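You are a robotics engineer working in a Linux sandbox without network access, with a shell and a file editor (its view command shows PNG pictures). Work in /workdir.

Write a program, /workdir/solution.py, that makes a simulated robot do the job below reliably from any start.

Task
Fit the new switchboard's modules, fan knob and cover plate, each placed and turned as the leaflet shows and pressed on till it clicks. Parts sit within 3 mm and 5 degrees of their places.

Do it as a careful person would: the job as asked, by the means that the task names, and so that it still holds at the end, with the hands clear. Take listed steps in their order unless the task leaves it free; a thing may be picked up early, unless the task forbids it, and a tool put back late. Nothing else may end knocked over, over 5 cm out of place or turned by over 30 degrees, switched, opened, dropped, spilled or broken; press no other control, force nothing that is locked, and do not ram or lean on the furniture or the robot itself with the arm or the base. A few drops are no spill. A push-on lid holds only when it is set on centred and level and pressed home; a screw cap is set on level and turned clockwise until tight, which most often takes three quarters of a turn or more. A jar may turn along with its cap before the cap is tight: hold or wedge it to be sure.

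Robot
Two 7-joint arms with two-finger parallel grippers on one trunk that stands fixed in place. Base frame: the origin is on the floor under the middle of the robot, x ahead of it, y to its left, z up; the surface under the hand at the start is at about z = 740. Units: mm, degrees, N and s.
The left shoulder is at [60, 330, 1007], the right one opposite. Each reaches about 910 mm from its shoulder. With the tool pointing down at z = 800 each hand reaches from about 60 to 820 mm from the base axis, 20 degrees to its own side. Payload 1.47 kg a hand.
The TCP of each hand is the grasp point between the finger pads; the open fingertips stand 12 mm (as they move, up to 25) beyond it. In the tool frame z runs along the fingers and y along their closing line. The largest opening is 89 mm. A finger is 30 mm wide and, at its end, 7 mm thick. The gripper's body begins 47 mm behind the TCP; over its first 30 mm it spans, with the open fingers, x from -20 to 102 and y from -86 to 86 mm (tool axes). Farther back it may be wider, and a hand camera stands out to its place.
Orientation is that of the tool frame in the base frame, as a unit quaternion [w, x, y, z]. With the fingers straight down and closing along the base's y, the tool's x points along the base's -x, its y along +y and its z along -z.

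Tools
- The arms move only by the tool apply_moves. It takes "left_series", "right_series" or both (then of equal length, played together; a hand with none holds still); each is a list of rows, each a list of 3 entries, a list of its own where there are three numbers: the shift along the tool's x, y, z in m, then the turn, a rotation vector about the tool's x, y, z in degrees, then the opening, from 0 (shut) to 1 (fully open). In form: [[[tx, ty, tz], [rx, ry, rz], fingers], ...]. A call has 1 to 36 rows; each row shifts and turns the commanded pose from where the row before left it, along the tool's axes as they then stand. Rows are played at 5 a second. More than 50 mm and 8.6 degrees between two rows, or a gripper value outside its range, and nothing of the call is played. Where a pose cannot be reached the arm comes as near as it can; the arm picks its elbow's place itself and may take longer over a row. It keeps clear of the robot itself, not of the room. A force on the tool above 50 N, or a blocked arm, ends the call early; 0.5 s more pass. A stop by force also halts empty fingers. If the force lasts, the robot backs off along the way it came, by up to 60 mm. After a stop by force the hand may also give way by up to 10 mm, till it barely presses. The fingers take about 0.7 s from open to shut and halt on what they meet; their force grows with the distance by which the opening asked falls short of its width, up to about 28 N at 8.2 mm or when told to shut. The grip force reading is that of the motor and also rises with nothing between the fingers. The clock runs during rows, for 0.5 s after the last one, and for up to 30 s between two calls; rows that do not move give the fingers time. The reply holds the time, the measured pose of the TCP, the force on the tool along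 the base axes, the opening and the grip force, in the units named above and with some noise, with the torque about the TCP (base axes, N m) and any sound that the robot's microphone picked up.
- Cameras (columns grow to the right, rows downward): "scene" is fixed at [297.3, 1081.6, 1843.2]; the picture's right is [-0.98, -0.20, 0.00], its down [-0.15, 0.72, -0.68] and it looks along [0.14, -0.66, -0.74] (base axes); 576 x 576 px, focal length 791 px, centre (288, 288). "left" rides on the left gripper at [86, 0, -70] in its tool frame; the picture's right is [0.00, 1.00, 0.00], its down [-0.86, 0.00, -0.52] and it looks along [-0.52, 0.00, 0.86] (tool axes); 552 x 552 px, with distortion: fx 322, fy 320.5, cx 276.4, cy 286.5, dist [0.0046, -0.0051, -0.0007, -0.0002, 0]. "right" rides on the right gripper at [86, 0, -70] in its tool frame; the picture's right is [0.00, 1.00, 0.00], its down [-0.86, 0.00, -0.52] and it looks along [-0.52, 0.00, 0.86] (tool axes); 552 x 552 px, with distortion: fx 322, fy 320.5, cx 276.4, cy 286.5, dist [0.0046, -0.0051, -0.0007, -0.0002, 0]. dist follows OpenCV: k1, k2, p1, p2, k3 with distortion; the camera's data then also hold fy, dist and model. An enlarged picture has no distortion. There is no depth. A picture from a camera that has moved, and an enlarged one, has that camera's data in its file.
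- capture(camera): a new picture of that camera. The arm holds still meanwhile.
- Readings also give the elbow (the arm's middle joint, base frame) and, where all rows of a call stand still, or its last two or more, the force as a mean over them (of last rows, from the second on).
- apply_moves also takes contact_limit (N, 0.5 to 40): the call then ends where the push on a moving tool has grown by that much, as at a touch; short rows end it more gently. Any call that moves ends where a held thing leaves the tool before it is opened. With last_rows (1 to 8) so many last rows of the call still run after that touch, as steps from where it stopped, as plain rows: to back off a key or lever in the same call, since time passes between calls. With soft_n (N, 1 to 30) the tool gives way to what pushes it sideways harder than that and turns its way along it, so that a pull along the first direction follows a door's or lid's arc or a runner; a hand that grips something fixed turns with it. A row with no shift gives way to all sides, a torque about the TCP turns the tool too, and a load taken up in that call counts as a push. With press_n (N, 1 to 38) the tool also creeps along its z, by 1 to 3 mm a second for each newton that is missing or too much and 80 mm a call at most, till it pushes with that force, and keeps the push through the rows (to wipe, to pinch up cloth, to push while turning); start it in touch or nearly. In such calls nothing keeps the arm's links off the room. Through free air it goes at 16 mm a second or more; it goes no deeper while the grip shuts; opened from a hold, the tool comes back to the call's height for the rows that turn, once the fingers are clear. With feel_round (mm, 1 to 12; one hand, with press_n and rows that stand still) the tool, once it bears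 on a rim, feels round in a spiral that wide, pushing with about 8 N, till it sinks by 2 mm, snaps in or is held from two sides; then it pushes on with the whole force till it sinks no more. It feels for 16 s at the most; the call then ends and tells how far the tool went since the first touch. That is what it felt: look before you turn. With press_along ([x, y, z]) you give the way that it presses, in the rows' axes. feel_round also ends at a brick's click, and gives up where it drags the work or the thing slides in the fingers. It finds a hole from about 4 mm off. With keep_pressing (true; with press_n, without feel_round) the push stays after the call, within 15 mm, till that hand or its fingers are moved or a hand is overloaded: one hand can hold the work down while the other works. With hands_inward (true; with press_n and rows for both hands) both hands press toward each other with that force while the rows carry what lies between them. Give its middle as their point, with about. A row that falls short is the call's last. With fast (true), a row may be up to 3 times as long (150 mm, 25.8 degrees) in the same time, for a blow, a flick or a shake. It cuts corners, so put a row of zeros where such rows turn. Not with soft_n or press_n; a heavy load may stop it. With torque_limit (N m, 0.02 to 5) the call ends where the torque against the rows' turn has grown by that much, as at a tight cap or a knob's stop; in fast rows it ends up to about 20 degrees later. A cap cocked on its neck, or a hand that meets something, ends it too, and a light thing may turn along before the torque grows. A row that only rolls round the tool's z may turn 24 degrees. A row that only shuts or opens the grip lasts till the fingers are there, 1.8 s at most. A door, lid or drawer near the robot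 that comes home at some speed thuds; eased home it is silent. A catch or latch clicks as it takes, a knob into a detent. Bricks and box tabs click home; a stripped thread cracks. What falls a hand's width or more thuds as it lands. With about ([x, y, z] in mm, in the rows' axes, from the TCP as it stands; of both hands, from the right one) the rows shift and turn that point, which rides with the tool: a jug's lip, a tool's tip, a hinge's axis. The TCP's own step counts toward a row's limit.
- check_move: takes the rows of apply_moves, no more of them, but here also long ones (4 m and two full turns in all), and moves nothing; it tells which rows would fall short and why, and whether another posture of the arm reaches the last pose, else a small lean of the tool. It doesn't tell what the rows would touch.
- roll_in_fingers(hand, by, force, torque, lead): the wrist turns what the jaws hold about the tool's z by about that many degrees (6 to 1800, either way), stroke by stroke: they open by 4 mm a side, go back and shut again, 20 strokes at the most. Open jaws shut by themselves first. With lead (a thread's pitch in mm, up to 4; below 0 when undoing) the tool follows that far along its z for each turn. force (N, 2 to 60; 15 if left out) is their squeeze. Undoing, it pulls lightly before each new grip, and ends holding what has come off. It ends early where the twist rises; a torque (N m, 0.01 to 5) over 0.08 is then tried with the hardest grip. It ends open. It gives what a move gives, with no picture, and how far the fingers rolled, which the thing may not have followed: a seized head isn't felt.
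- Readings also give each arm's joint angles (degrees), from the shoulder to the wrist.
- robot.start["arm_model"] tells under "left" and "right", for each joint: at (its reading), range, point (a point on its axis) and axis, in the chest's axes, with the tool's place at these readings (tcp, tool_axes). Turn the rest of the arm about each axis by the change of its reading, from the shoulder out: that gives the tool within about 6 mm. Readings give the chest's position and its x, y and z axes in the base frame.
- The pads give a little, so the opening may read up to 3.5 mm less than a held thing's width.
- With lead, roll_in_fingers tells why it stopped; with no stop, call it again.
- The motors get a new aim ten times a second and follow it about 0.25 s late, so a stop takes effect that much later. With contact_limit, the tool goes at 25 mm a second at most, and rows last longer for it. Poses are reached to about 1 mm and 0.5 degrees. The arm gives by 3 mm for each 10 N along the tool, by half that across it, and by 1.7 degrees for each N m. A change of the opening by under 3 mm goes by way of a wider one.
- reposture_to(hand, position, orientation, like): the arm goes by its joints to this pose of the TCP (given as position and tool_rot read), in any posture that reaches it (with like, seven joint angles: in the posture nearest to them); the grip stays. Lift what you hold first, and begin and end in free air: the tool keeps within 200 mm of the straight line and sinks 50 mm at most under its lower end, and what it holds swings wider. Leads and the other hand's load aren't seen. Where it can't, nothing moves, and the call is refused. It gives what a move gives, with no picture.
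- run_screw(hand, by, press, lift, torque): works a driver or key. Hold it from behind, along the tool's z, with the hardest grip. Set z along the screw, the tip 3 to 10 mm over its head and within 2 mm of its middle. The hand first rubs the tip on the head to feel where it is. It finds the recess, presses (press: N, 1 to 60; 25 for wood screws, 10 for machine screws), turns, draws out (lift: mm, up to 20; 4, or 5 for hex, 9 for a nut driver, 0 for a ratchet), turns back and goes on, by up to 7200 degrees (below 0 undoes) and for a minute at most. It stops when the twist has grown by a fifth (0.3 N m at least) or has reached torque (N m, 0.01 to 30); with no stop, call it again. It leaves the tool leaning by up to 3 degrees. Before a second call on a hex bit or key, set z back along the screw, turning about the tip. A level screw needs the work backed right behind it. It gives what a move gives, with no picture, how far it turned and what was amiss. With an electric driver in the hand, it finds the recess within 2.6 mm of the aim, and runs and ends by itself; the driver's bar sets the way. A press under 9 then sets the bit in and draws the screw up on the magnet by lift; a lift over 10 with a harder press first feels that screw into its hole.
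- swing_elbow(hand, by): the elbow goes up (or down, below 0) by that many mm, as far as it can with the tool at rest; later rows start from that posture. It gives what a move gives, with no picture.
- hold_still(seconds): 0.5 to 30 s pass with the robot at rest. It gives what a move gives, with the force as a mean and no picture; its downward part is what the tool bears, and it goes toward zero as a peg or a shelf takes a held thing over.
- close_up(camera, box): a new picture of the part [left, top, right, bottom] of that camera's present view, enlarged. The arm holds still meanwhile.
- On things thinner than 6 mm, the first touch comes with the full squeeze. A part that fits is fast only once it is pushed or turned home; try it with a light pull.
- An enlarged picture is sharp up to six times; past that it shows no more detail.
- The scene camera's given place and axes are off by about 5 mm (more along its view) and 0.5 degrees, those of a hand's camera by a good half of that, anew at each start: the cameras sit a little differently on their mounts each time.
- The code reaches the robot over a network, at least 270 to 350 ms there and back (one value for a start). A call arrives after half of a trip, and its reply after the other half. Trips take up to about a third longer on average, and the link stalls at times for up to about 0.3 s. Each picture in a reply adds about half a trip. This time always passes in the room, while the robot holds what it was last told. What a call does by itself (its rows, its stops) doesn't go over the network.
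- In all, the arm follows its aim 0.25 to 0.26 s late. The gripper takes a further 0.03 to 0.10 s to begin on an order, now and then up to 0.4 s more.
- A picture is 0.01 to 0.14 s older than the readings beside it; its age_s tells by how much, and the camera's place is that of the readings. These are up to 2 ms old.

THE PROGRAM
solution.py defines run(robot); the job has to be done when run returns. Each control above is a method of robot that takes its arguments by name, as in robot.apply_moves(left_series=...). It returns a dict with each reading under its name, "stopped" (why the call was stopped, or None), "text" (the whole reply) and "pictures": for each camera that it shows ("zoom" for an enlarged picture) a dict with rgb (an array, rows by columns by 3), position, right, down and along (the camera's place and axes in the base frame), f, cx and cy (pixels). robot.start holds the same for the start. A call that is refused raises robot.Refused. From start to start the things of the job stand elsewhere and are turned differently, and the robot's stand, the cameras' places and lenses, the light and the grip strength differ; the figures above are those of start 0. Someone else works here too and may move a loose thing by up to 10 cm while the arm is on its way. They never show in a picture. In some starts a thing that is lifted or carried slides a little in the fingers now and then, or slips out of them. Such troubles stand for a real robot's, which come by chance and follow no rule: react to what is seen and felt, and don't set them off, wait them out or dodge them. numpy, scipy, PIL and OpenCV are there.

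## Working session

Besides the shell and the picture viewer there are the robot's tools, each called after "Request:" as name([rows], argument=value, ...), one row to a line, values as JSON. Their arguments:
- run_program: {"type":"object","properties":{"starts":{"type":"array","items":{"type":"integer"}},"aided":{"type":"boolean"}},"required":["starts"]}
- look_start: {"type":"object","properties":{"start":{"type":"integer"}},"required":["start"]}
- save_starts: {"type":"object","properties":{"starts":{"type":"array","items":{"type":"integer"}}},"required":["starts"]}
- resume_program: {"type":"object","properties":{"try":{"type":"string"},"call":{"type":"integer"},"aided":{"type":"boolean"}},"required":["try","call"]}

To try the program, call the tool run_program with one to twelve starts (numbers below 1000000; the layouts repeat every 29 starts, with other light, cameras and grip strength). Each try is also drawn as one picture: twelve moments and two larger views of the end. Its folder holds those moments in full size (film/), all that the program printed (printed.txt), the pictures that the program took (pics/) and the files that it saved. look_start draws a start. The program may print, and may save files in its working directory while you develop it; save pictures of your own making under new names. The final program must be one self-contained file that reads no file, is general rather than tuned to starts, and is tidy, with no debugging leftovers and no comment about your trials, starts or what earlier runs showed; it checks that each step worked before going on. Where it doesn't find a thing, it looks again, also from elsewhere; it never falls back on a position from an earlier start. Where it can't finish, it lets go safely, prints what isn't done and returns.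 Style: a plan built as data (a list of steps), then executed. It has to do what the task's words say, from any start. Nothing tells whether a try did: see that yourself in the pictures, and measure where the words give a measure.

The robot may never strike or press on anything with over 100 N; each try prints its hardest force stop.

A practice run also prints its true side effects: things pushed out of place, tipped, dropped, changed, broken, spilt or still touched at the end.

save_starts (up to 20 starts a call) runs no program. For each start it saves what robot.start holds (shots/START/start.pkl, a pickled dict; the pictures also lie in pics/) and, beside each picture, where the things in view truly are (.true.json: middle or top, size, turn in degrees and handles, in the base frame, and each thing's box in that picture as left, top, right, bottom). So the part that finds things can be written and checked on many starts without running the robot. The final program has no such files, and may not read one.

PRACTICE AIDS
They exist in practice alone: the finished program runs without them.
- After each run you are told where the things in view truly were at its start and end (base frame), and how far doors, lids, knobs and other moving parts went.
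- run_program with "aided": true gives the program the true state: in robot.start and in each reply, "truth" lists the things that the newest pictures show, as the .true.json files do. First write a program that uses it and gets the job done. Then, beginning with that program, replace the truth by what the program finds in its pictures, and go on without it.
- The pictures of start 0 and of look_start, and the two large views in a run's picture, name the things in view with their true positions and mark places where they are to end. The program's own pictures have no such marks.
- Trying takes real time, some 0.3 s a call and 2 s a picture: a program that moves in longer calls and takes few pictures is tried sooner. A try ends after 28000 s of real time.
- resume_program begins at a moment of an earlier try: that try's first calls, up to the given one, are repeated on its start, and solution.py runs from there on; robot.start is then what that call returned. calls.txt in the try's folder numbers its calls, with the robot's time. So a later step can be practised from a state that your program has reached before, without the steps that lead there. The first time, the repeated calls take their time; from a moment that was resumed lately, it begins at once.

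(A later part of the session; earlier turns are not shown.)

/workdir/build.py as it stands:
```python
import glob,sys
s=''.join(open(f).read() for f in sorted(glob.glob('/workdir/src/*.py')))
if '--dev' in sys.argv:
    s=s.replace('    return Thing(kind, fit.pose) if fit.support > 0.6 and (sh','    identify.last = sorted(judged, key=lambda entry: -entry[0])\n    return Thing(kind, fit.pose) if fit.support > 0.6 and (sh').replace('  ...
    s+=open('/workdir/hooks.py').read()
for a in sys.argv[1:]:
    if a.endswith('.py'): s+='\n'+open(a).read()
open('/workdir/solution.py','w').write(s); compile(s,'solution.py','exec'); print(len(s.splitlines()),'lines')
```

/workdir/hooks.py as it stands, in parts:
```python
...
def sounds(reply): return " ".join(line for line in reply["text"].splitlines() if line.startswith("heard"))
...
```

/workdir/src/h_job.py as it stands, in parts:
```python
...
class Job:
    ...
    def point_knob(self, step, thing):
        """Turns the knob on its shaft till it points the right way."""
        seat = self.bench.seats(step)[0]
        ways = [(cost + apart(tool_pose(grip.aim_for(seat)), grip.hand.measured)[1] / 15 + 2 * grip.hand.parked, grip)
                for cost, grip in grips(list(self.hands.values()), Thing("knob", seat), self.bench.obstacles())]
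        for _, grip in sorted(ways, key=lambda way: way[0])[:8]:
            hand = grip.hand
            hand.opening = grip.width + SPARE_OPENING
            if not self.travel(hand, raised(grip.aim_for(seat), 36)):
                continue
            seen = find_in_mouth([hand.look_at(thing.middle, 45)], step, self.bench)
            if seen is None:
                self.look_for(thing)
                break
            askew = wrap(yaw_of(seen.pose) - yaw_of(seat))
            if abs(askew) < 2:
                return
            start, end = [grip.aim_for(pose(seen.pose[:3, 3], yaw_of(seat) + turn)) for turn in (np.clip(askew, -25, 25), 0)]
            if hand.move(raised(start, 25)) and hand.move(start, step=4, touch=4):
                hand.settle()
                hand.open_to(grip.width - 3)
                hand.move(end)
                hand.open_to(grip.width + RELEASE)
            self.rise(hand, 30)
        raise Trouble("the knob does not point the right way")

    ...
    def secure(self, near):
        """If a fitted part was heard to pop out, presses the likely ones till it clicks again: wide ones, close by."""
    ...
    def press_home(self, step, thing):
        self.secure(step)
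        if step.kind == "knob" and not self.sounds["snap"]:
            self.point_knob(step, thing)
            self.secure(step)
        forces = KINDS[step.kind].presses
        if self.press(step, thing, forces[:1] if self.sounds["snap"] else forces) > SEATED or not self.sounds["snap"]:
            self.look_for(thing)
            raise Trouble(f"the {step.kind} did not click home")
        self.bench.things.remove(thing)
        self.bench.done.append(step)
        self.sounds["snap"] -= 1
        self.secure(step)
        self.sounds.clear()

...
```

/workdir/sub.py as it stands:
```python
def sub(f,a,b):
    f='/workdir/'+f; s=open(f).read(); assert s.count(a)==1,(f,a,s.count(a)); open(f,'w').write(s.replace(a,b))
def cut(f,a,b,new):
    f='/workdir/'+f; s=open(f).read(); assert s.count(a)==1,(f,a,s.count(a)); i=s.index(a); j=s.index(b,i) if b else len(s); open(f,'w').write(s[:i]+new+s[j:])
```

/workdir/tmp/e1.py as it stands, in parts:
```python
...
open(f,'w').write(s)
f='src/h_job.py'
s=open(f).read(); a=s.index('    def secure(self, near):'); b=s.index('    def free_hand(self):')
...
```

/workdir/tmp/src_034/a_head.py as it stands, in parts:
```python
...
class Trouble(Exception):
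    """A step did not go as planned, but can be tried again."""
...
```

```bash
cd /workdir && cat > tmp/e2.py <<'E'
from sub import *
f='src/h_job.py'
sub(f,'''        """Turns the knob on its shaft till it points the right way."""''','''        """Turns the knob on its shaft till it points the right way. Once it has clicked on, it is stiff to turn."""''')
sub(f,'if abs(askew) < 2:','if abs(askew) < (3.5 if self.sounds["snap"] > self.sounds["pop"] else 2):')
sub(f,'''            raise Trouble(f"the {step.kind} did not click home")
''','''            raise Trouble(f"the {step.kind} did not click home")
        if step.kind == "knob":   # it clicks on whichever way it points
            self.point_knob(step, thing)
''')
E
./py tmp/e2.py; python3 build.py --dev
cat tmp/end.py | head -40
```

```text
1945 lines
"""End state of runs from the last truth in the pictures + log summary."""
import re,glob,sys
for f in sorted((g for p in sys.argv[1:] for g in glob.glob('runs/%s_*/printed.txt'%p))):
    L=open(f).read()
    ev=[l for l in L.splitlines() if re.search('Trying again|Stopped|Error|popped|DROP|examine|in mouth.*None|heard: .*pop$|FEEL|BOXSHIFT|LOOK FOR|fitted',l)]
    print(f[5:-12],'relays',L.count('RELAY'),re.findall('real.*',L)); 
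    for l in ev[:14]: print('    ',re.sub(' +',' ',l)[:130])
```

Request:
run_program(starts=[5805,2916,2917,2918,2919,2920,2921,2922,2923,2924,2925,2926], aided=true)

```text
start 5805: the program ran to its end; ended at 658 s after 370 calls; force stops 0; side effects: none; picture: runs/037_start5805/film.png
truly, at the start (base frame, mm): grid box middle [631.0, 125.0, 767.0], turned -91.0 degrees; rocker module middle [532.0, -214.0, 760.0], turned -47.0 degrees; rocker module middle [574.0, -127.0, 760.0], turned 29.0 degrees; rocker module middle [565.0, -382.0, 756.0], turned -87.0 degrees; rocker module middle [668.0, -139.0, 760.0], turned -72.0 degrees; regulator module middle [790.0, -189.0, 760.0], turned 60.0 degrees; indicator module middle [436.0, -265.0, 756.0], turned -14.0 degrees; socket module middle [675.0, -384.0, 755.0], turned 150.0 degrees; power module middle [468.0, 106.0, 756.0], turned -19.0 degrees; charger module middle [437.0, -199.0, 755.0], turned -117.0 degrees; blank module middle [472.0, -47.0, 755.0], turned 125.0 degrees; fan knob middle [453.0, -374.0, 747.0], turned -100.0 degrees; cover plate middle [626.0, 494.0, 756.0], turned -66.0 degrees; module tray middle [615.0, -190.0, 745.0], turned -90.0 degrees
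truly, at the end (base frame, mm): grid box middle [631.0, 125.0, 767.0], turned -91.0 degrees; rocker module middle [666.0, 158.0, 790.0], turned -91.0 degrees; rocker module middle [667.0, 180.0, 790.0], turned -91.0 degrees; rocker module middle [665.0, 113.0, 790.0], turned -90.0 degrees; rocker module middle [666.0, 135.0, 790.0], turned -91.0 degrees; regulator module middle [665.0, 79.0, 794.0], turned -91.0 degrees; indicator module middle [597.0, 181.0, 790.0], turned -91.0 degrees; socket module middle [597.0, 148.0, 789.0], turned -91.0 degrees; power module middle [597.0, 114.0, 790.0], turned -91.0 degrees; charger module middle [596.0, 91.0, 789.0], turned -92.0 degrees; blank module middle [596.0, 69.0, 789.0], turned 89.0 degrees; fan knob middle [665.0, 79.0, 811.0], turned -92.0 degrees; cover plate middle [631.0, 125.0, 798.0], turned -91.0 degrees; cover tray middle [623.0, 449.0, 746.0], turned -83.0 degrees
.................................................................................................................................................................................................................................................................................................................................................................................................................................................................................
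.......................................................................................................................................................................................................................................................................................................................................................................................................................................................................................................................................................................................................................................................................................................................................................................................................................................................................................................................................................................................................................................
.......................................................................................................................................................................................................................................................................................................................................................................................................................................................................................................................................................................................................................................................................................................................................................................................................................................................................................................................................................................................................................................
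real 955 s, cpu 77 s, 59 pictures

start 2916: the program ran to its end; ended at 684 s after 356 calls; force stops 0; side effects: none; picture: runs/037_start2916/film.png
truly, at the start (base frame, mm): grid box middle [610.0, 153.0, 767.0], turned 19.0 degrees; rocker module middle [610.0, -82.0, 760.0], turned -117.0 degrees; rocker module middle [425.0, -176.0, 756.0], turned -34.0 degrees; rocker module middle [726.0, -340.0, 756.0], turned 54.0 degrees; rocker module middle [691.0, -63.0, 760.0], turned 79.0 degrees; regulator module middle [786.0, -108.0, 760.0], turned -143.0 degrees; indicator module middle [582.0, -354.0, 756.0], turned -138.0 degrees; socket module middle [658.0, -174.0, 759.0], turned 168.0 degrees; power module middle [413.0, -105.0, 756.0], turned 5.0 degrees; charger module middle [559.0, -168.0, 759.0], turned -38.0 degrees; blank module middle [466.0, -321.0, 755.0], turned 112.0 degrees; fan knob middle [662.0, -236.0, 751.0], turned 57.0 degrees; cover plate middle [579.0, 524.0, 756.0], turned -18.0 degrees; module tray middle [615.0, -140.0, 745.0], turned -90.0 degrees; cover tray middle [562.0, 452.0, 746.0], turned -91.0 degrees
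truly, at the end (base frame, mm): grid box middle [611.0, 153.0, 767.0], turned 19.0 degrees; rocker module middle [568.0, 175.0, 790.0], turned 19.0 degrees; rocker module middle [546.0, 168.0, 790.0], turned 18.0 degrees; rocker module middle [589.0, 182.0, 790.0], turned 19.0 degrees; rocker module middle [610.0, 190.0, 790.0], turned 19.0 degrees; regulator module middle [642.0, 200.0, 794.0], turned 18.0 degrees; indicator module middle [568.0, 102.0, 790.0], turned -161.0 degrees; socket module middle [600.0, 113.0, 789.0], turned 19.0 degrees; power module middle [633.0, 124.0, 790.0], turned 19.0 degrees; charger module middle [654.0, 131.0, 789.0], turned 19.0 degrees; blank module middle [675.0, 138.0, 789.0], turned -161.0 degrees; fan knob middle [642.0, 200.0, 811.0], turned 17.0 degrees; cover plate middle [611.0, 153.0, 798.0], turned 19.0 degrees; cover tray middle [561.0, 448.0, 746.0], turned -91.0 degrees
.................................................................................................................................................................................................................................................................................................................................................................................................................................................................................
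.......................................................................................................................................................................................................................................................................................................................................................................................................................................................................................................................................................................................................................................................................................................................................................................................................................................................................................................................................................................................................................................
.......................................................................................................................................................................................................................................................................................................................................................................................................................................................................................................................................................................................................................................................................................................................................................................................................................................................................................................................................................................................................................................
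real 946 s, cpu 79 s, 60 pictures

start 2917: the program ran to its end; ended at 635 s after 330 calls; force stops 0; side effects: none; picture: runs/037_start2917/film.png
truly, at the start (base frame, mm): grid box middle [667.0, 65.0, 767.0], turned -96.0 degrees; rocker module middle [487.0, 111.0, 756.0], turned 61.0 degrees; rocker module middle [620.0, -277.0, 760.0], turned 75.0 degrees; rocker module middle [772.0, -432.0, 756.0], turned -178.0 degrees; rocker module middle [483.0, -222.0, 756.0], turned -12.0 degrees; regulator module middle [740.0, -214.0, 764.0], turned -116.0 degrees; indicator module middle [588.0, -461.0, 756.0], turned -159.0 degrees; socket module middle [776.0, -317.0, 759.0], turned -90.0 degrees; power module middle [673.0, -410.0, 756.0], turned 29.0 degrees; charger module middle [642.0, -124.0, 759.0], turned 85.0 degrees; blank module middle [843.0, -417.0, 755.0], turned 149.0 degrees; fan knob middle [508.0, -315.0, 747.0], turned 95.0 degrees; cover plate middle [630.0, 451.0, 756.0], turned -72.0 degrees; module tray middle [665.0, -240.0, 745.0], turned -90.0 degrees; cover tray middle [660.0, 388.0, 746.0], turned -90.0 degrees
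truly, at the end (base frame, mm): grid box middle [667.0, 65.0, 767.0], turned -96.0 degrees; rocker module middle [708.0, 118.0, 790.0], turned -96.0 degrees; rocker module middle [701.0, 51.0, 790.0], turned -96.0 degrees; rocker module middle [703.0, 73.0, 790.0], turned -96.0 degrees; rocker module middle [706.0, 95.0, 790.0], turned -96.0 degrees; regulator module middle [697.0, 17.0, 794.0], turned -96.0 degrees; indicator module middle [639.0, 125.0, 790.0], turned -96.0 degrees; socket module middle [635.0, 91.0, 789.0], turned -96.0 degrees; power module middle [632.0, 58.0, 790.0], turned -96.0 degrees; charger module middle [630.0, 35.0, 789.0], turned 84.0 degrees; blank module middle [628.0, 13.0, 789.0], turned -96.0 degrees; fan knob middle [697.0, 17.0, 811.0], turned -96.0 degrees; cover plate middle [667.0, 65.0, 798.0], turned 84.0 degrees; cover tray middle [660.0, 388.0, 746.0], turned -90.0 degrees
.................................................................................................................................................................................................................................................................................................................................................................................................................................................................................
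.......................................................................................................................................................................................................................................................................................................................................................................................................................................................................................................................................................................................................................................................................................................................................................................................................................................................................................................................................................................................................................................
.......................................................................................................................................................................................................................................................................................................................................................................................................................................................................................................................................................................................................................................................................................................................................................................................................................................................................................................................................................................................................................................
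real 917 s, cpu 70 s, 55 pictures

start 2918: the program ran to its end; ended at 1026 s after 528 calls; force stops 0; side effects: none; picture: runs/037_start2918/film.png
truly, at the start (base frame, mm): grid box middle [644.0, 161.0, 767.0], turned -90.0 degrees; rocker module middle [524.0, -361.0, 756.0], turned -43.0 degrees; rocker module middle [685.0, -181.0, 760.0], turned 15.0 degrees; rocker module middle [532.0, -178.0, 760.0], turned 152.0 degrees; rocker module middle [460.0, 36.0, 756.0], turned -16.0 degrees; regulator module middle [704.0, -74.0, 764.0], turned -47.0 degrees; indicator module middle [416.0, -67.0, 756.0], turned -169.0 degrees; socket module middle [547.0, -48.0, 759.0], turned -173.0 degrees; power module middle [782.0, -269.0, 751.0], turned -167.0 degrees; charger module middle [789.0, -138.0, 755.0], turned 104.0 degrees; blank module middle [738.0, -347.0, 755.0], turned -139.0 degrees; fan knob middle [810.0, -216.0, 747.0], turned 96.0 degrees; cover plate middle [533.0, 541.0, 756.0], turned 28.0 degrees; cover tray middle [569.0, 517.0, 746.0], turned -65.0 degrees
truly, at the end (base frame, mm): grid box middle [644.0, 161.0, 767.0], turned -90.0 degrees; rocker module middle [678.0, 172.0, 790.0], turned -90.0 degrees; rocker module middle [679.0, 150.0, 790.0], turned -90.0 degrees; rocker module middle [679.0, 195.0, 790.0], turned -90.0 degrees; rocker module middle [679.0, 217.0, 790.0], turned -90.0 degrees; regulator module middle [678.0, 116.0, 794.0], turned -90.0 degrees; indicator module middle [610.0, 218.0, 790.0], turned 90.0 degrees; socket module middle [609.0, 184.0, 789.0], turned -90.0 degrees; power module middle [609.0, 150.0, 791.0], turned -90.0 degrees; charger module middle [609.0, 128.0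, 789.0], turned -91.0 degrees; blank module middle [609.0, 105.0, 789.0], turned -90.0 degrees; fan knob middle [678.0, 116.0, 811.0], turned -90.0 degrees; cover plate middle [644.0, 161.0, 798.0], turned -90.0 degrees; cover tray middle [569.0, 517.0, 746.0], turned -65.0 degrees
...............................................................................................................................................................................................................................................................................................................................................................................................................................................................................
.......................................................................................................................................................................................................................................................................................................................................................................................................................................................................................................................................................................................................................................................................................................................................................................................................................................................................................................................................................................................................................................
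.......................................................................................................................................................................................................................................................................................................................................................................................................................................................................................................................................................................................................................................................................................................................................................................................................................................................................................................................................................................................................................................
real 1452 s, cpu 145 s, 92 pictures

start 2919: the program ran to its end; ended at 656 s after 354 calls; force stops 0; side effects: none; picture: runs/037_start2919/film.png
truly, at the start (base frame, mm): grid box middle [673.0, 16.0, 767.0], turned -90.0 degrees; rocker module middle [821.0, -148.0, 756.0], turned -152.0 degrees; rocker module middle [687.0, -383.0, 760.0], turned -141.0 degrees; rocker module middle [483.0, -207.0, 756.0], turned -139.0 degrees; rocker module middle [816.0, -54.0, 756.0], turned -31.0 degrees; regulator module middle [759.0, -240.0, 764.0], turned -59.0 degrees; indicator module middle [581.0, -526.0, 756.0], turned 140.0 degrees; socket module middle [720.0, -499.0, 755.0], turned -20.0 degrees; power module middle [654.0, -210.0, 760.0], turned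 129.0 degrees; charger module middle [513.0, -25.0, 755.0], turned -142.0 degrees; blank module middle [481.0, -448.0, 755.0], turned -18.0 degrees; fan knob middle [520.0, -102.0, 747.0], turned 63.0 degrees; cover plate middle [652.0, 307.0, 756.0], turned 174.0 degrees; module tray middle [665.0, -290.0, 745.0], turned -90.0 degrees; cover tray middle [665.0, 341.0, 746.0], turned -79.0 degrees
truly, at the end (base frame, mm): grid box middle [673.0, 16.0, 767.0], turned -90.0 degrees; rocker module middle [707.0, 27.0, 790.0], turned -90.0 degrees; rocker module middle [707.0, 50.0, 790.0], turned -90.0 degrees; rocker module middle [708.0, 72.0, 790.0], turned -90.0 degrees; rocker module middle [708.0, 5.0, 790.0], turned -90.0 degrees; regulator module middle [707.0, -29.0, 794.0], turned -90.0 degrees; indicator module middle [639.0, 72.0, 790.0], turned -90.0 degrees; socket module middle [639.0, 38.0, 789.0], turned -90.0 degrees; power module middle [639.0, 5.0, 791.0], turned -90.0 degrees; charger module middle [639.0, -18.0, 789.0], turned -90.0 degrees; blank module middle [639.0, -40.0, 789.0], turned 90.0 degrees; fan knob middle [707.0, -29.0, 811.0], turned -90.0 degrees; cover plate middle [673.0, 16.0, 798.0], turned 90.0 degrees; cover tray middle [665.0, 341.0, 746.0], turned -79.0 degrees; module tray middle [665.0, -290.0, 745.0], turned -90.0 degrees
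.................................................................................................................................................................................................................................................................................................................................................................................................................................................................................
.......................................................................................................................................................................................................................................................................................................................................................................................................................................................................................................................................................................................................................................................................................................................................................................................................................................................................................................................................................................................................................................
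.......................................................................................................................................................................................................................................................................................................................................................................................................................................................................................................................................................................................................................................................................................................................................................................................................................................................................................................................................................................................................................................
real 983 s, cpu 70 s, 58 pictures

start 2920: the program ran to its end; ended at 764 s after 415 calls; force stops 0; side effects: none; picture: runs/037_start2920/film.png
truly, at the start (base frame, mm): grid box middle [683.0, 118.0, 767.0], turned -2.0 degrees; rocker module middle [679.0, -57.0, 756.0], turned -134.0 degrees; rocker module middle [486.0, -348.0, 756.0], turned 94.0 degrees; rocker module middle [489.0, -146.0, 756.0], turned 55.0 degrees; rocker module middle [594.0, -36.0, 756.0], turned -20.0 degrees; regulator module middle [619.0, -150.0, 764.0], turned 163.0 degrees; indicator module middle [847.0, -416.0, 756.0], turned 128.0 degrees; socket module middle [723.0, -268.0, 759.0], turned 65.0 degrees; power module middle [838.0, -252.0, 756.0], turned 144.0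 degrees; charger module middle [710.0, -157.0, 759.0], turned -23.0 degrees; blank module middle [721.0, -426.0, 755.0], turned 154.0 degrees; fan knob middle [519.0, -17.0, 747.0], turned 7.0 degrees; cover plate middle [595.0, 446.0, 756.0], turned 151.0 degrees; module tray middle [665.0, -240.0, 745.0], turned -90.0 degrees; cover tray middle [646.0, 397.0, 746.0], turned -97.0 degrees
truly, at the end (base frame, mm): grid box middle [683.0, 118.0, 767.0], turned -2.0 degrees; rocker module middle [695.0, 152.0, 791.0], turned -2.0 degrees; rocker module middle [673.0, 153.0, 790.0], turned -2.0 degrees; rocker module middle [650.0, 153.0, 790.0], turned -2.0 degrees; rocker module middle [628.0, 154.0, 790.0], turned -2.0 degrees; regulator module middle [729.0, 151.0, 794.0], turned -1.0 degrees; indicator module middle [626.0, 85.0, 790.0], turned 178.0 degrees; socket module middle [659.0, 84.0, 789.0], turned -2.0 degrees; power module middle [693.0, 83.0, 790.0], turned -1.0 degrees; charger module middle [716.0, 83.0, 789.0], turned -2.0 degrees; blank module middle [738.0, 82.0, 789.0], turned 178.0 degrees; fan knob middle [729.0, 151.0, 811.0], turned -2.0 degrees; cover plate middle [683.0, 118.0, 798.0], turned 178.0 degrees; cover tray middle [646.0, 397.0, 746.0], turned -97.0 degrees
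................................................................................................................................................................................................................................................................................................................................................................................................................................................................................
.......................................................................................................................................................................................................................................................................................................................................................................................................................................................................................................................................................................................................................................................................................................................................................................................................................................................................................................................................................................................................................................
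.......................................................................................................................................................................................................................................................................................................................................................................................................................................................................................................................................................................................................................................................................................................................................................................................................................................................................................................................................................................................................................................
real 1052 s, cpu 82 s, 63 pictures

start 2921: the program ran to its end; ended at 752 s after 400 calls; force stops 0; side effects: none; picture: runs/037_start2921/film.png
truly, at the start (base frame, mm): grid box middle [693.0, 12.0, 767.0], turned -90.0 degrees; rocker module middle [472.0, 23.0, 756.0], turned -155.0 degrees; rocker module middle [643.0, -449.0, 756.0], turned 53.0 degrees; rocker module middle [484.0, -142.0, 756.0], turned 29.0 degrees; rocker module middle [703.0, -289.0, 760.0], turned -69.0 degrees; regulator module middle [552.0, -478.0, 760.0], turned -15.0 degrees; indicator module middle [469.0, -239.0, 756.0], turned -156.0 degrees; socket module middle [845.0, -251.0, 755.0], turned 123.0 degrees; power module middle [607.0, -327.0, 760.0], turned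 104.0 degrees; charger module middle [600.0, -233.0, 759.0], turned -21.0 degrees; blank module middle [552.0, -311.0, 759.0], turned 162.0 degrees; fan knob middle [781.0, -354.0, 751.0], turned 106.0 degrees; cover plate middle [647.0, 393.0, 756.0], turned 177.0 degrees; cover tray middle [636.0, 365.0, 746.0], turned -77.0 degrees; module tray middle [665.0, -290.0, 745.0], turned -90.0 degrees
truly, at the end (base frame, mm): grid box middle [693.0, 12.0, 767.0], turned -90.0 degrees; rocker module middle [728.0, 68.0, 790.0], turned -90.0 degrees; rocker module middle [728.0, 23.0, 790.0], turned -91.0 degrees; rocker module middle [728.0, 45.0, 790.0], turned -90.0 degrees; rocker module middle [728.0, 0.0, 790.0], turned -91.0 degrees; regulator module middle [727.0, -34.0, 794.0], turned -90.0 degrees; indicator module middle [659.0, 68.0, 791.0], turned 89.0 degrees; socket module middle [659.0, 34.0, 789.0], turned -90.0 degrees; power module middle [659.0, 1.0, 790.0], turned -91.0 degrees; charger module middle [659.0, -22.0, 789.0], turned 90.0 degrees; blank module middle [659.0, -44.0, 789.0], turned -91.0 degrees; fan knob middle [727.0, -34.0, 811.0], turned -90.0 degrees; cover plate middle [693.0, 12.0, 798.0], turned -91.0 degrees; cover tray middle [636.0, 365.0, 746.0], turned -77.0 degrees; module tray middle [665.0, -290.0, 745.0], turned -90.0 degrees
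................................................................................................................................................................................................................................................................................................................................................................................................................................................................................
.......................................................................................................................................................................................................................................................................................................................................................................................................................................................................................................................................................................................................................................................................................................................................................................................................................................................................................................................................................................................................................................
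.......................................................................................................................................................................................................................................................................................................................................................................................................................................................................................................................................................................................................................................................................................................................................................................................................................................................................................................................................................................................................................................
real 1085 s, cpu 85 s, 66 pictures

start 2922: the program ran to its end; ended at 609 s after 330 calls; force stops 0; side effects: none; picture: runs/037_start2922/film.png
truly, at the start (base frame, mm): grid box middle [638.0, 18.0, 767.0], turned -91.0 degrees; rocker module middle [780.0, -80.0, 756.0], turned -164.0 degrees; rocker module middle [447.0, -89.0, 756.0], turned 62.0 degrees; rocker module middle [620.0, -376.0, 760.0], turned -161.0 degrees; rocker module middle [433.0, -428.0, 756.0], turned 61.0 degrees; regulator module middle [699.0, -200.0, 764.0], turned -94.0 degrees; indicator module middle [771.0, -444.0, 756.0], turned -80.0 degrees; socket module middle [616.0, -485.0, 755.0], turned -95.0 degrees; power module middle [688.0, -267.0, 760.0], turned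 -139.0 degrees; charger module middle [789.0, -279.0, 755.0], turned -136.0 degrees; blank module middle [519.0, -206.0, 759.0], turned -173.0 degrees; fan knob middle [440.0, -167.0, 747.0], turned -17.0 degrees; cover plate middle [581.0, 354.0, 756.0], turned 169.0 degrees; module tray middle [615.0, -290.0, 745.0], turned -90.0 degrees; cover tray middle [559.0, 316.0, 746.0], turned -89.0 degrees
truly, at the end (base frame, mm): grid box middle [638.0, 18.0, 767.0], turned -91.0 degrees; rocker module middle [673.0, 6.0, 790.0], turned -91.0 degrees; rocker module middle [673.0, 73.0, 790.0], turned -90.0 degrees; rocker module middle [673.0, 51.0, 790.0], turned -91.0 degrees; rocker module middle [673.0, 28.0, 790.0], turned -91.0 degrees; regulator module middle [672.0, -28.0, 794.0], turned -91.0 degrees; indicator module middle [604.0, 74.0, 790.0], turned 90.0 degrees; socket module middle [604.0, 40.0, 789.0], turned -91.0 degrees; power module middle [603.0, 7.0, 790.0], turned -91.0 degrees; charger module middle [603.0, -16.0, 789.0], turned -90.0 degrees; blank module middle [603.0, -38.0, 790.0], turned -91.0 degrees; fan knob middle [672.0, -28.0, 811.0], turned -91.0 degrees; cover plate middle [638.0, 18.0, 798.0], turned 89.0 degrees; cover tray middle [559.0, 316.0, 746.0], turned -89.0 degrees; module tray middle [615.0, -290.0, 745.0], turned -90.0 degrees
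.................................................................................................................................................................................................................................................................................................................................................................................................................................................................................
.......................................................................................................................................................................................................................................................................................................................................................................................................................................................................................................................................................................................................................................................................................................................................................................................................................................................................................................................................................................................................................................
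.......................................................................................................................................................................................................................................................................................................................................................................................................................................................................................................................................................................................................................................................................................................................................................................................................................................................................................................................................................................................................................................
real 856 s, cpu 70 s, 57 pictures

start 2923: the program ran to its end; ended at 634 s after 359 calls; force stops 0; side effects: none; picture: runs/037_start2923/film.png
truly, at the start (base frame, mm): grid box middle [510.0, 127.0, 767.0], turned 9.0 degrees; rocker module middle [496.0, -89.0, 760.0], turned -91.0 degrees; rocker module middle [384.0, -63.0, 756.0], turned -37.0 degrees; rocker module middle [740.0, -128.0, 756.0], turned 20.0 degrees; rocker module middle [600.0, -357.0, 756.0], turned -179.0 degrees; regulator module middle [669.0, -50.0, 764.0], turned -94.0 degrees; indicator module middle [565.0, -120.0, 760.0], turned -172.0 degrees; socket module middle [563.0, -196.0, 759.0], turned 168.0 degrees; power module middle [522.0, -354.0, 756.0], turned 75.0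 degrees; charger module middle [444.0, -309.0, 755.0], turned -2.0 degrees; blank module middle [385.0, -234.0, 755.0], turned 55.0 degrees; fan knob middle [640.0, -131.0, 751.0], turned 45.0 degrees; cover plate middle [556.0, 576.0, 756.0], turned -53.0 degrees; module tray middle [585.0, -140.0, 745.0], turned -90.0 degrees
truly, at the end (base frame, mm): grid box middle [510.0, 127.0, 767.0], turned 9.0 degrees; rocker module middle [472.0, 155.0, 790.0], turned 9.0 degrees; rocker module middle [449.0, 152.0, 790.0], turned 9.0 degrees; rocker module middle [516.0, 163.0, 790.0], turned 9.0 degrees; rocker module middle [494.0, 159.0, 790.0], turned 9.0 degrees; regulator module middle [549.0, 168.0, 794.0], turned 9.0 degrees; indicator module middle [460.0, 84.0, 790.0], turned -171.0 degrees; socket module middle [494.0, 89.0, 789.0], turned 9.0 degrees; power module middle [527.0, 95.0, 790.0], turned 9.0 degrees; charger module middle [549.0, 98.0, 789.0], turned 9.0 degrees; blank module middle [571.0, 102.0, 789.0], turned 9.0 degrees; fan knob middle [549.0, 168.0, 811.0], turned 9.0 degrees; cover plate middle [510.0, 127.0, 798.0], turned 9.0 degrees; cover tray middle [570.0, 517.0, 746.0], turned -69.0 degrees
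.................................................................................................................................................................................................................................................................................................................................................................................................................................................................................
.......................................................................................................................................................................................................................................................................................................................................................................................................................................................................................................................................................................................................................................................................................................................................................................................................................................................................................................................................................................................................................................
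.......................................................................................................................................................................................................................................................................................................................................................................................................................................................................................................................................................................................................................................................................................................................................................................................................................................................................................................................................................................................................................................
real 958 s, cpu 78 s, 61 pictures

start 2924: the program ran to its end; ended at 1013 s after 510 calls; force stops 0; side effects: none; picture: runs/037_start2924/film.png
truly, at the start (base frame, mm): grid box middle [692.0, 5.0, 767.0], turned -88.0 degrees; rocker module middle [853.0, -450.0, 756.0], turned 11.0 degrees; rocker module middle [727.0, -322.0, 760.0], turned -176.0 degrees; rocker module middle [591.0, -258.0, 760.0], turned -127.0 degrees; rocker module middle [766.0, -224.0, 760.0], turned 91.0 degrees; regulator module middle [524.0, 45.0, 760.0], turned 151.0 degrees; indicator module middle [482.0, -85.0, 756.0], turned 118.0 degrees; socket module middle [488.0, -387.0, 755.0], turned -177.0 degrees; power module middle [631.0, -374.0, 760.0], turned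 165.0 degrees; charger module middle [459.0, -13.0, 755.0], turned -2.0 degrees; blank module middle [483.0, -473.0, 755.0], turned 130.0 degrees; fan knob middle [569.0, -467.0, 747.0], turned -13.0 degrees; cover plate middle [631.0, 289.0, 756.0], turned 31.0 degrees; module tray middle [665.0, -290.0, 745.0], turned -90.0 degrees; cover tray middle [671.0, 341.0, 746.0], turned -77.0 degrees
truly, at the end (base frame, mm): grid box middle [692.0, 5.0, 767.0], turned -88.0 degrees; rocker module middle [727.0, -5.0, 790.0], turned -88.0 degrees; rocker module middle [725.0, 40.0, 790.0], turned -88.0 degrees; rocker module middle [724.0, 62.0, 790.0], turned -88.0 degrees; rocker module middle [726.0, 17.0, 790.0], turned -88.0 degrees; regulator module middle [728.0, -39.0, 794.0], turned -88.0 degrees; indicator module middle [656.0, 60.0, 790.0], turned 92.0 degrees; socket module middle [656.0, 26.0, 789.0], turned -88.0 degrees; power module middle [658.0, -8.0, 790.0], turned -88.0 degrees; charger module middle [659.0, -30.0, 789.0], turned 92.0 degrees; blank module middle [660.0, -53.0, 789.0], turned -88.0 degrees; fan knob middle [728.0, -39.0, 811.0], turned -89.0 degrees; cover plate middle [692.0, 5.0, 798.0], turned -88.0 degrees; cover tray middle [671.0, 341.0, 746.0], turned -77.0 degrees; module tray middle [665.0, -290.0, 745.0], turned -90.0 degrees
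truly, parts that move: pink mailer right inner wall turns from 90 (shut) to 0 (open) degrees: 0 at the start, 0 to 0 on the way, 0 at the end
..............................................................................................................................................................................................................................................................................................................................................................................................................................................................................
.......................................................................................................................................................................................................................................................................................................................................................................................................................................................................................................................................................................................................................................................................................................................................................................................................................................................................................................................................................................................................................................
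.......................................................................................................................................................................................................................................................................................................................................................................................................................................................................................................................................................................................................................................................................................................................................................................................................................................................................................................................................................................................................................................
real 1364 s, cpu 159 s, 107 pictures

start 2925: the program ran to its end; ended at 653 s after 364 calls; force stops 0; side effects: none; picture: runs/037_start2925/film.png
truly, at the start (base frame, mm): grid box middle [655.0, 91.0, 767.0], turned -170.0 degrees; rocker module middle [641.0, -156.0, 760.0], turned -68.0 degrees; rocker module middle [628.0, -388.0, 756.0], turned 122.0 degrees; rocker module middle [543.0, -72.0, 756.0], turned 85.0 degrees; rocker module middle [560.0, -258.0, 760.0], turned -8.0 degrees; regulator module middle [650.0, -227.0, 764.0], turned 158.0 degrees; indicator module middle [703.0, -282.0, 760.0], turned 1.0 degrees; socket module middle [647.0, -294.0, 759.0], turned 88.0 degrees; power module middle [617.0, -92.0, 756.0], turned 62.0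 degrees; charger module middle [763.0, -283.0, 759.0], turned -146.0 degrees; blank module middle [494.0, -337.0, 755.0], turned 7.0 degrees; fan knob middle [829.0, -147.0, 747.0], turned -116.0 degrees; cover plate middle [706.0, 357.0, 755.0], turned 5.0 degrees; cover tray middle [664.0, 401.0, 746.0], turned -87.0 degrees
truly, at the end (base frame, mm): grid box middle [655.0, 91.0, 767.0], turned -170.0 degrees; rocker module middle [695.0, 63.0, 790.0], turned -170.0 degrees; rocker module middle [672.0, 59.0, 791.0], turned -170.0 degrees; rocker module middle [717.0, 67.0, 790.0], turned -170.0 degrees; rocker module middle [650.0, 55.0, 790.0], turned -170.0 degrees; regulator module middle [617.0, 49.0, 794.0], turned -170.0 degrees; indicator module middle [704.0, 135.0, 790.0], turned 10.0 degrees; socket module middle [671.0, 129.0, 789.0], turned -170.0 degrees; power module middle [638.0, 123.0, 790.0], turned -169.0 degrees; charger module middle [616.0, 119.0, 789.0], turned -170.0 degrees; blank module middle [594.0, 115.0, 789.0], turned 11.0 degrees; fan knob middle [617.0, 49.0, 811.0], turned -170.0 degrees; cover plate middle [655.0, 91.0, 798.0], turned 10.0 degrees; cover tray middle [664.0, 401.0, 746.0], turned -87.0 degrees
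.................................................................................................................................................................................................................................................................................................................................................................................................................................................................................
.......................................................................................................................................................................................................................................................................................................................................................................................................................................................................................................................................................................................................................................................................................................................................................................................................................................................................................................................................................................................................................................
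.......................................................................................................................................................................................................................................................................................................................................................................................................................................................................................................................................................................................................................................................................................................................................................................................................................................................................................................................................................................................................................................
real 957 s, cpu 75 s, 59 pictures

start 2926: the program ran to its end; ended at 594 s after 325 calls; force stops 0; side effects: none; picture: runs/037_start2926/film.png
truly, at the start (base frame, mm): grid box middle [665.0, -38.0, 767.0], turned 92.0 degrees; rocker module middle [790.0, -299.0, 756.0], turned -8.0 degrees; rocker module middle [427.0, -109.0, 756.0], turned 134.0 degrees; rocker module middle [437.0, -173.0, 756.0], turned 130.0 degrees; rocker module middle [628.0, -311.0, 760.0], turned -5.0 degrees; regulator module middle [699.0, -250.0, 764.0], turned -94.0 degrees; indicator module middle [520.0, -540.0, 756.0], turned 85.0 degrees; socket module middle [616.0, -421.0, 759.0], turned -160.0 degrees; power module middle [477.0, -20.0, 756.0], turned 8.0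 degrees; charger module middle [510.0, -368.0, 759.0], turned -90.0 degrees; blank module middle [791.0, -425.0, 755.0], turned 106.0 degrees; fan knob middle [447.0, -320.0, 747.0], turned 36.0 degrees; cover plate middle [574.0, 252.0, 755.0], turned 173.0 degrees; module tray middle [615.0, -340.0, 745.0], turned -90.0 degrees; cover tray middle [615.0, 302.0, 746.0], turned -85.0 degrees
truly, at the end (base frame, mm): grid box middle [665.0, -38.0, 767.0], turned 92.0 degrees; rocker module middle [631.0, -28.0, 790.0], turned 92.0 degrees; rocker module middle [632.0, -73.0, 790.0], turned 92.0 degrees; rocker module middle [631.0, -51.0, 790.0], turned 92.0 degrees; rocker module middle [633.0, -96.0, 790.0], turned 92.0 degrees; regulator module middle [629.0, 6.0, 794.0], turned 92.0 degrees; indicator module middle [702.0, -93.0, 790.0], turned -88.0 degrees; socket module middle [700.0, -60.0, 789.0], turned 92.0 degrees; power module middle [700.0, -26.0, 790.0], turned 92.0 degrees; charger module middle [699.0, -3.0, 789.0], turned 92.0 degrees; blank module middle [698.0, 19.0, 789.0], turned 92.0 degrees; fan knob middle [629.0, 6.0, 811.0], turned 92.0 degrees; cover plate middle [665.0, -38.0, 798.0], turned 92.0 degrees; module tray middle [615.0, -340.0, 745.0], turned -90.0 degrees; cover tray middle [615.0, 302.0, 746.0], turned -85.0 degrees
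.................................................................................................................................................................................................................................................................................................................................................................................................................................................................................
.......................................................................................................................................................................................................................................................................................................................................................................................................................................................................................................................................................................................................................................................................................................................................................................................................................................................................................................................................................................................................................................
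.......................................................................................................................................................................................................................................................................................................................................................................................................................................................................................................................................................................................................................................................................................................................................................................................................................................................................................................................................................................................................................................
real 860 s, cpu 67 s, 55 pictures
```

```bash
cd /workdir && python3 build.py; python3 tmp/end.py 037 | grep -v "All parts"; grep -c "may be loose" runs/037*/printed.txt | grep -v ":0"; cat > tmp/st.py <<'E'
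import re,glob,sys,numpy as np
np.set_printoptions(suppress=True,precision=2)
for p in sys.argv[1:]:
    A=[];M=0;N=0
    for f in sorted(glob.glob('runs/%s_*/printed.txt'%p)):
        L=open(f).read().splitlines(); E=[]
        for a,b in zip(L,L[1:]):
            if 'inhand' in b and ' box ' in a and '| err' in a: E.append([float(x) for x in re.search(r'err \[(.*?)\]',a)[1].split()])
        E=np.array(E); E=E[np.abs(E).max(1)<6]
        if '034_start5805' not in f: A+=list(E)
        print(f[5:-12],len(E),np.sqrt((E**2).mean(0)),end=' ; ')
    A=np.array(A); print('\n',p,len(A),'mean',A.mean(0),'rms',np.sqrt((A**2).mean(0)))
E
./py tmp/st.py 034 037; for s in runs/037*; do grep "in mouth" $s/printed.txt | tail -1 | sed -e 's/  */ /g'; done
```

```text
1866 lines
037_start2916 relays 1 ['real 946 s, cpu 79 s, 60 pictures']
037_start2917 relays 0 ['real 917 s, cpu 70 s, 55 pictures']
     204 387.4 SOUND heard: pop
     204 387.4 grip 51 gap 50.2 heard: pop
037_start2918 relays 5 ['real 1452 s, cpu 145 s, 92 pictures']
      99 165.3 examine [41, 42, 43] None [619.5 9.8 758. ] y48.7 t83.6 power w-349 sh-0.77 sup0.13 | err [-150.5 268.3 8.8] y-144.3 til
     111 202.0 examine [44, 45, 46] None [672.6 11.3 761.7] y-1.1 t88.3 power w-309 sh-0.74 sup0.16 | err [-109.1 296.3 11.2] y165.9 ti
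     123 236.5 examine [47, 48, 49] None [546.9 -37.9 744. ] y-82.8 t4.5 power w61 sh-0.00 sup0.96 | err [-236. 232. 8.9] y84.2 tilt85
     135 265.2 examine [50, 51, 52] None [637. 415.6 736.7] y116.0 t6.9 power w-320 sh-0.41 sup0.24 | err [-145.6 682.8 1.6] y-77.0 til
     147 291.6 examine [53, 54, 55] power [ 766.6 -272.2 749.6] y-165.4 t84.8 power w339 sh0.73 sup0.76 | err [0.1 0.5 0.1] y1.6 tilt85
     346 672.6 LOOK FOR power [ 664.5 -151.8 755.3]
     359 693.9 examine [75, 76, 77] power [ 652.3 -131. 754.1] y126.8 t86.3 power w354 sh0.83 sup0.79 | err [ 0.3 -0.8 0.1] y6.8 tilt85
037_start2919 relays 0 ['real 983 s, cpu 70 s, 58 pictures']
      97 168.8 LOOK FOR rocker [ 687. -382.5 768.6]
     301 568.8 SOUND heard: pop
     301 568.8 grip 32 gap 32.6 heard: pop
037_start2920 relays 3 ['real 1052 s, cpu 82 s, 63 pictures']
      91 155.8 LOOK FOR rocker [ 487.6 -145.5 765.1]
037_start2921 relays 2 ['real 1085 s, cpu 85 s, 66 pictures']
     112 209.1 LOOK FOR rocker [ 703.4 -288.5 768.1]
037_start2922 relays 0 ['real 856 s, cpu 70 s, 57 pictures']
     116 207.2 LOOK FOR rocker [ 433.1 -427.4 764.9]
037_start2923 relays 0 ['real 958 s, cpu 78 s, 61 pictures']
037_start2924 relays 2 ['real 1364 s, cpu 159 s, 107 pictures']
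      99 174.0 examine [41, 42, 43] None [ 651.4 -142.1 758.5] y10.7 t79.7 blank w-209 sh-0.63 sup0.20 | err [165.6 345.4 6.2] y-119.3 
     110 202.2 examine [44, 45, 46] None [589.4 233.4 773.1] y12.2 t177.0 blank w101 sh0.12 sup0.89 | err [105.8 705.9 3.2] y-117.8 til
     122 229.8 examine [47, 48, 49] None [ 522.3 -387.4 752.3] y-114.9 t86.0 blank w14 sh0.01 sup0.57 | err [24.4 84.7 -1.6] y115.1 til
     133 251.0 examine [50, 51, 52] None [ 588.5 -470. 759.1] y-86.1 t84.4 blank w-110 sh-0.40 sup0.33 | err [90.6 1.9 5.5] y143.9 tilt
     382 737.3 examine [84, 85, 86] None [ 663.2 -156.6 778.5] y91.2 t168.9 blank w-137 sh-0.66 sup0.43 | err [181.4 319. 8.8] y-38.8 t
     393 767.0 examine [87, 88, 89] None [584.2 225.4 772.3] y-149.1 t176.3 blank w27 sh-0.00 sup0.71 | err [101.3 697.4 2.3] y80.9 til
     405 795.5 in mouth [90, 91, 92] None None
     405 795.5 examine [90, 91, 92] None [718.2 22.9 809.6] y2.2 t6.7 blank w31 sh0.66 sup0.31 | err [236.9 496.2 69.5] y-127.8 tilt0
037_start2925 relays 0 ['real 957 s, cpu 75 s, 59 pictures']
     184 330.0 LOOK FOR socket [ 646.5 -293.4 769. ]
037_start2926 relays 0 ['real 860 s, cpu 67 s, 55 pictures']
037_start5805 relays 1 ['real 955 s, cpu 77 s, 59 pictures']
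034_start2910 19 [0.35 0.57 0.64] ; 034_start2911 12 [0.37 0.57 0.41] ; 034_start2912 12 [0.25 0.47 0.39] ; 034_start2913 14 [0.49 0.47 0.57] ; 034_start2914 12 [0.22 0.49 0.42] ; 034_start2915 16 [0.68 0.63 0.56] ; 034_start5802 14 [0.47 0.67 0.48] ; 034_start5805 99 [3.23 0.63 0.41] ; 
 034 99 mean [-0.12 -0.   -0.26] rms [0.44 0.56 0.52]
037_start2916 13 [0.55 0.33 0.43] ; 037_start2917 12 [0.49 0.43 0.13] ; 037_start2918 15 [0.35 0.4  0.46] ; 037_start2919 12 [0.26 0.54 0.49] ; 037_start2920 14 [0.4  0.19 0.27] ; 037_start2921 18 [0.24 0.38 0.51] ; 037_start2922 12 [0.13 0.82 0.36] ; 037_start2923 16 [0.52 0.57 0.41] ; 037_start2924 12 [0.29 0.56 0.35] ; 037_start2925 15 [0.32 0.47 0.34] ; 037_start2926 12 [0.2  0.39 0.22] ; 037_start5805 14 [0.4  0.55 0.35] ; 
 037 165 mean [-0.07 -0.11  0.  ] rms [0.37 0.49 0.38]
331 636.5 in mouth [58] [-0.2 0.2 0.3] y-1.5 t0.0 | err [-0.1 0.4 0.5] y-0.1 tilt0
305 579.6 in mouth [53] [-0. -0.4 0.4] y0.6 t0.1 | err [ 0.4 0.1 -0.1] y0.7 tilt0
507 983.6 in mouth [90] [-0.4 -0. 1.2] y-0.1 t0.0 | err [0.1 0.3 1.2] y-0.3 tilt0
329 607.0 in mouth [56] [-0.1 -0.1 0.6] y0.2 t0.0 | err [0.5 0.2 0.5] y0.2 tilt0
392 722.5 in mouth [61] [-0. 0. 0.5] y-1.1 t0.0 | err [0.2 0.3 0.3] y-0.9 tilt0
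376 703.7 in mouth [64] [-0.2 0.2 2.4] y0.1 t0.0 | err [0.2 1. 1.3] y-0.6 tilt0
306 567.4 in mouth [55] [-0.5 0. 1.5] y-1.0 t0.0 | err [-0.1 0.1 0.6] y-0.7 tilt0
335 586.1 in mouth [59] [ 0.2 -0.3 1.9] y0.2 t0.0 | err [ 0.6 -0.6 0.8] y0.4 tilt0
485 964.4 in mouth [105] [0.1 0.3 2.4] y-1.1 t0.0 | err [-0. -0.5 1.3] y-0.0 tilt0
340 609.4 in mouth [57] [-0.2 0.1 2.2] y0.2 t0.0 | err [0.2 0.5 1.5] y0.3 tilt0
302 550.2 in mouth [53] [ 0.3 -0.2 1.4] y0.9 t0.0 | err [ 0.2 -0.1 1.1] y0.8 tilt0
347 613.4 in mouth [57] [0.2 0.1 0.7] y-1.0 t0.1 | err [-0.1 0. -0.1] y0.4 tilt0
```

```bash
cd /workdir && ./lg 037_start2917 199 236 140 | grep -v "grip 0\|settled\|identify\| box \|inhand" | head -36; echo; ./lg 037_start2919 298 330 140 | grep -v "grip 0\|settled"; echo; ./lg 037_start2924 0 460 170 | grep "identify" | awk '{ if ($0 ~ /None|blank/) print }' | head -20
```

```text
202 383.5 move r ok to [638.2 123. 841.7 84.1 12. ] off [-0.6 0.4 -0.9 0.2 -0.3] F [-0.1 0.2 -0.8] gap 44.5 
203 386.2 move r ok to [638.2 123. 824.7 84.1 12. ] off [0.2 0.3 2.7 0.2 0.5] F [1.1 2.4 2.4] gap 44.5 
204 387.4 SOUND heard: pop
204 387.4 grip 51 gap 50.2 heard: pop
205 388.6 press indicator
209 395.9 SOUND heard: snap
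209 395.9 move r stop to [635.6 97.5 820.8 84.1 15. ] off [1. 0.6 10.3 -0.2 0.5] F [0.5 0.3 1.6] gap 0.0 heard: snap 
210 397.1 pressed socket above 1.3 {'pop': 1, 'snap': 1}
214 404.3 move r stop to [640.9 130.6 823.4 69.1 15. ] off [0.3 1.6 14.7 0.2 0. ] F [1.2 -0.5 1.4] gap 0.0 
215 407.2 SOUND heard: snap
215 407.2 move r stop to [640.9 130.6 818.4 69.1 15. ] off [0.3 0.7 14.5 -0.3 -0.3] F [-0.5 -0.2 1.2] gap 0.0 heard: snap 
216 408.5 pressed indicator above 0.5 {'snap': 1}
216 408.5 STEP 7 power
217 408.5 plan power [673.6 -409.6 740.5] y28.5 t0.0 right w44 pick [674. -410. 781. 29. 0.] place [631. 57. 814. -96. -0.] seat d8 [28. 53.
221 419.4 move r ok to [673.3 -409.7 780.6 28.4 -0. ] off [1.8 0.6 0.7 0.1 -0.1] F [-0.9 0.4 0.5] gap 59.0 
227 431.4 move r ok to [631.9 55.7 842.1 -95.9 -0. ] off [0.1 0.9 0.7 0.1 -0.2] F [0.2 -0.2 0.6] gap 44.2 
228 434.3 move r stop to [631.9 55.7 825.1 -95.9 -0. ] off [0.1 -0.2 2.1 0.1 -0.2] F [0.8 -1.4 -0.3] gap 44.2 
229 435.5 grip 51 gap 50.3 
230 437.3 press power
234 445.5 move r stop to [632.1 57.4 821. -65.9 0. ] off [-0.1 0.9 13.6 0. 0.3] F [-0.1 -0.8 0.9] gap 0.0 
235 448.3 SOUND heard: snap
235 448.3 move r stop to [632.1 57.4 816. -65.9 0. ] off [0.5 0.1 14. 0. 0.2] F [0.1 -1. 0. ] gap 0.0 heard: snap 
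236 449.6 pressed power above -0.0 {'snap': 1}
236 449.6 STEP 8 blank

298 560.6 box p53 [673.1 16.1 794.5] y-90.0 t0.0 sup0.90 | err [0.1 0.1 0.5] y-0.0 tilt0
298 560.6 inhand | err [0.7 0.1 -0.3] y-0.1 tilt0
299 564.7 move r ok to [705.9 -28. 856.6 -30. 12. ] off [-0.2 0.6 -0.5 -0.1 0.1] F [0.2 -0.8 0.5] gap 25.6 
300 567.4 move r stop to [705.9 -28. 840.6 -30. 12. ] off [-0.2 0.4 2. 0.1 0.1] F [-0.3 0.2 -0.3] gap 25.6 
301 568.8 SOUND heard: pop
301 568.8 grip 32 gap 32.6 heard: pop
302 570.0 press knob
305 572.9 grip 31 gap 30.4 
306 577.1 SOUND heard: snap
306 577.1 move r stop to [713.8 -32.5 821.9 -30. 15. ] off [-0.3 -0.3 9.5 -0. -0.3] F [-0.4 -0.1 1. ] gap 30.4 heard: snap 
307 578.3 pressed regulator above 0.5 {'pop': 1, 'snap': 1}
310 580.3 in mouth [54] [0.3 0. 3. ] y5.2 t0.0 | err [0.7 -0.2 0.9] y0.2 tilt0
312 584.2 move r ok to [705.8 -28.4 838.4 -24.8 12. ] off [1.4 0.5 0.4 0. 0.2] F [0.8 0.2 0.4] gap 41.7 
315 587.4 grip 23 gap 25.7 
317 589.7 grip 32 gap 32.3 
321 593.2 in mouth [55] [0. 0.2 3. ] y0.8 t0.0 | err [0.8 0.1 0.9] y0.7 tilt0
325 602.9 SOUND heard: snap
325 602.9 move r stop to [714.6 -30.8 840.6 -15. 15. ] off [-0.4 0.6 5.8 0.1 -0.1] F [-0.2 0.2 0.8] gap 0.0 heard: snap 
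326 604.1 pressed knob above 0.8 {'snap': 1}
329 607.0 in mouth [56] [-0.1 -0.1 0.6] y0.2 t0.0 | err [0.5 0.2 0.5] y0.2 tilt0
329 607.0 STEP 11 cover

 63 105.4 identify p27 [576. -460. 740.] None [570.1 -467. 739.9] y-12.6 t0.0 knob w159 sh0.77 sup0.60 | err [1.1 -0. 0.4] y0.4 tilt0
 65 105.4 identify p29 [532. -388. 744.] None [513.2 -385. 743.6] y6.8 t0.0 blank w-5 sh0.23 sup0.38 | err [30.2 88. 3.6] y-123.2 tilt0
 71 123.2 identify p33 [642. -152. 740.] None [646.8 -153.8 739.7] y-89.6 t0.0 knob w-148 sh-1.00 sup0.21 | err [77.8 313.2 0.2] y-76.6 tilt0
 72 123.2 identify p34 [524. -375. 740.] blank [501.9 -386.4 739.6] y3.0 t0.0 blank w174 sh0.71 sup0.62 | err [18.9 86.6 -0.4] y-127.0 tilt0
 85 146.4 identify p39 [606. 230. 744.] None [594.6 237.2 743.7] y-167.7 t0.0 knob w-64 sh-0.18 sup0.30 | err [25.6 704.2 4.2] y-154.7 tilt0
342 672.5 identify p72 [597. 233. 744.] None [599.1 237.3 743.5] y-168.4 t0.0 knob w-33 sh-0.33 sup0.30 | err [30.1 704.3 4. ] y-155.4 tilt0
356 692.3 identify p78 [644. -153. 740.] None [648.3 -154.2 739.6] y-90.0 t0.0 knob w-154 sh-1.03 sup0.20 | err [79.3 312.8 0.1] y-77.0 tilt0
368 709.5 identify p82 [607. 231. 744.] None [595. 237.2 743.6] y-167.8 t0.0 knob w-73 sh-0.12 sup0.28 | err [26. 704.2 4.1] y-154.8 tilt0
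409 820.6 identify p94 [597. 232. 744.] None [599.3 236.6 743.4] y12.2 t0.0 knob w-40 sh-0.41 sup0.24 | err [30.3 703.6 3.9] y25.2 tilt0
419 837.4 identify p97 [491. -462. 740.] blank [483.2 -473.3 739.3] y130.5 t0.0 blank w177 sh0.41 sup0.99 | err [0.2 -0.3 -0.7] y0.5 tilt0
423 844.3 identify p98 [483. -473. 740.] blank [482.7 -472.6 739. ] y130.3 t0.0 blank w307 sh0.71 sup0.88 | err [-0.3 0.4 -1. ] y0.3 tilt0
```

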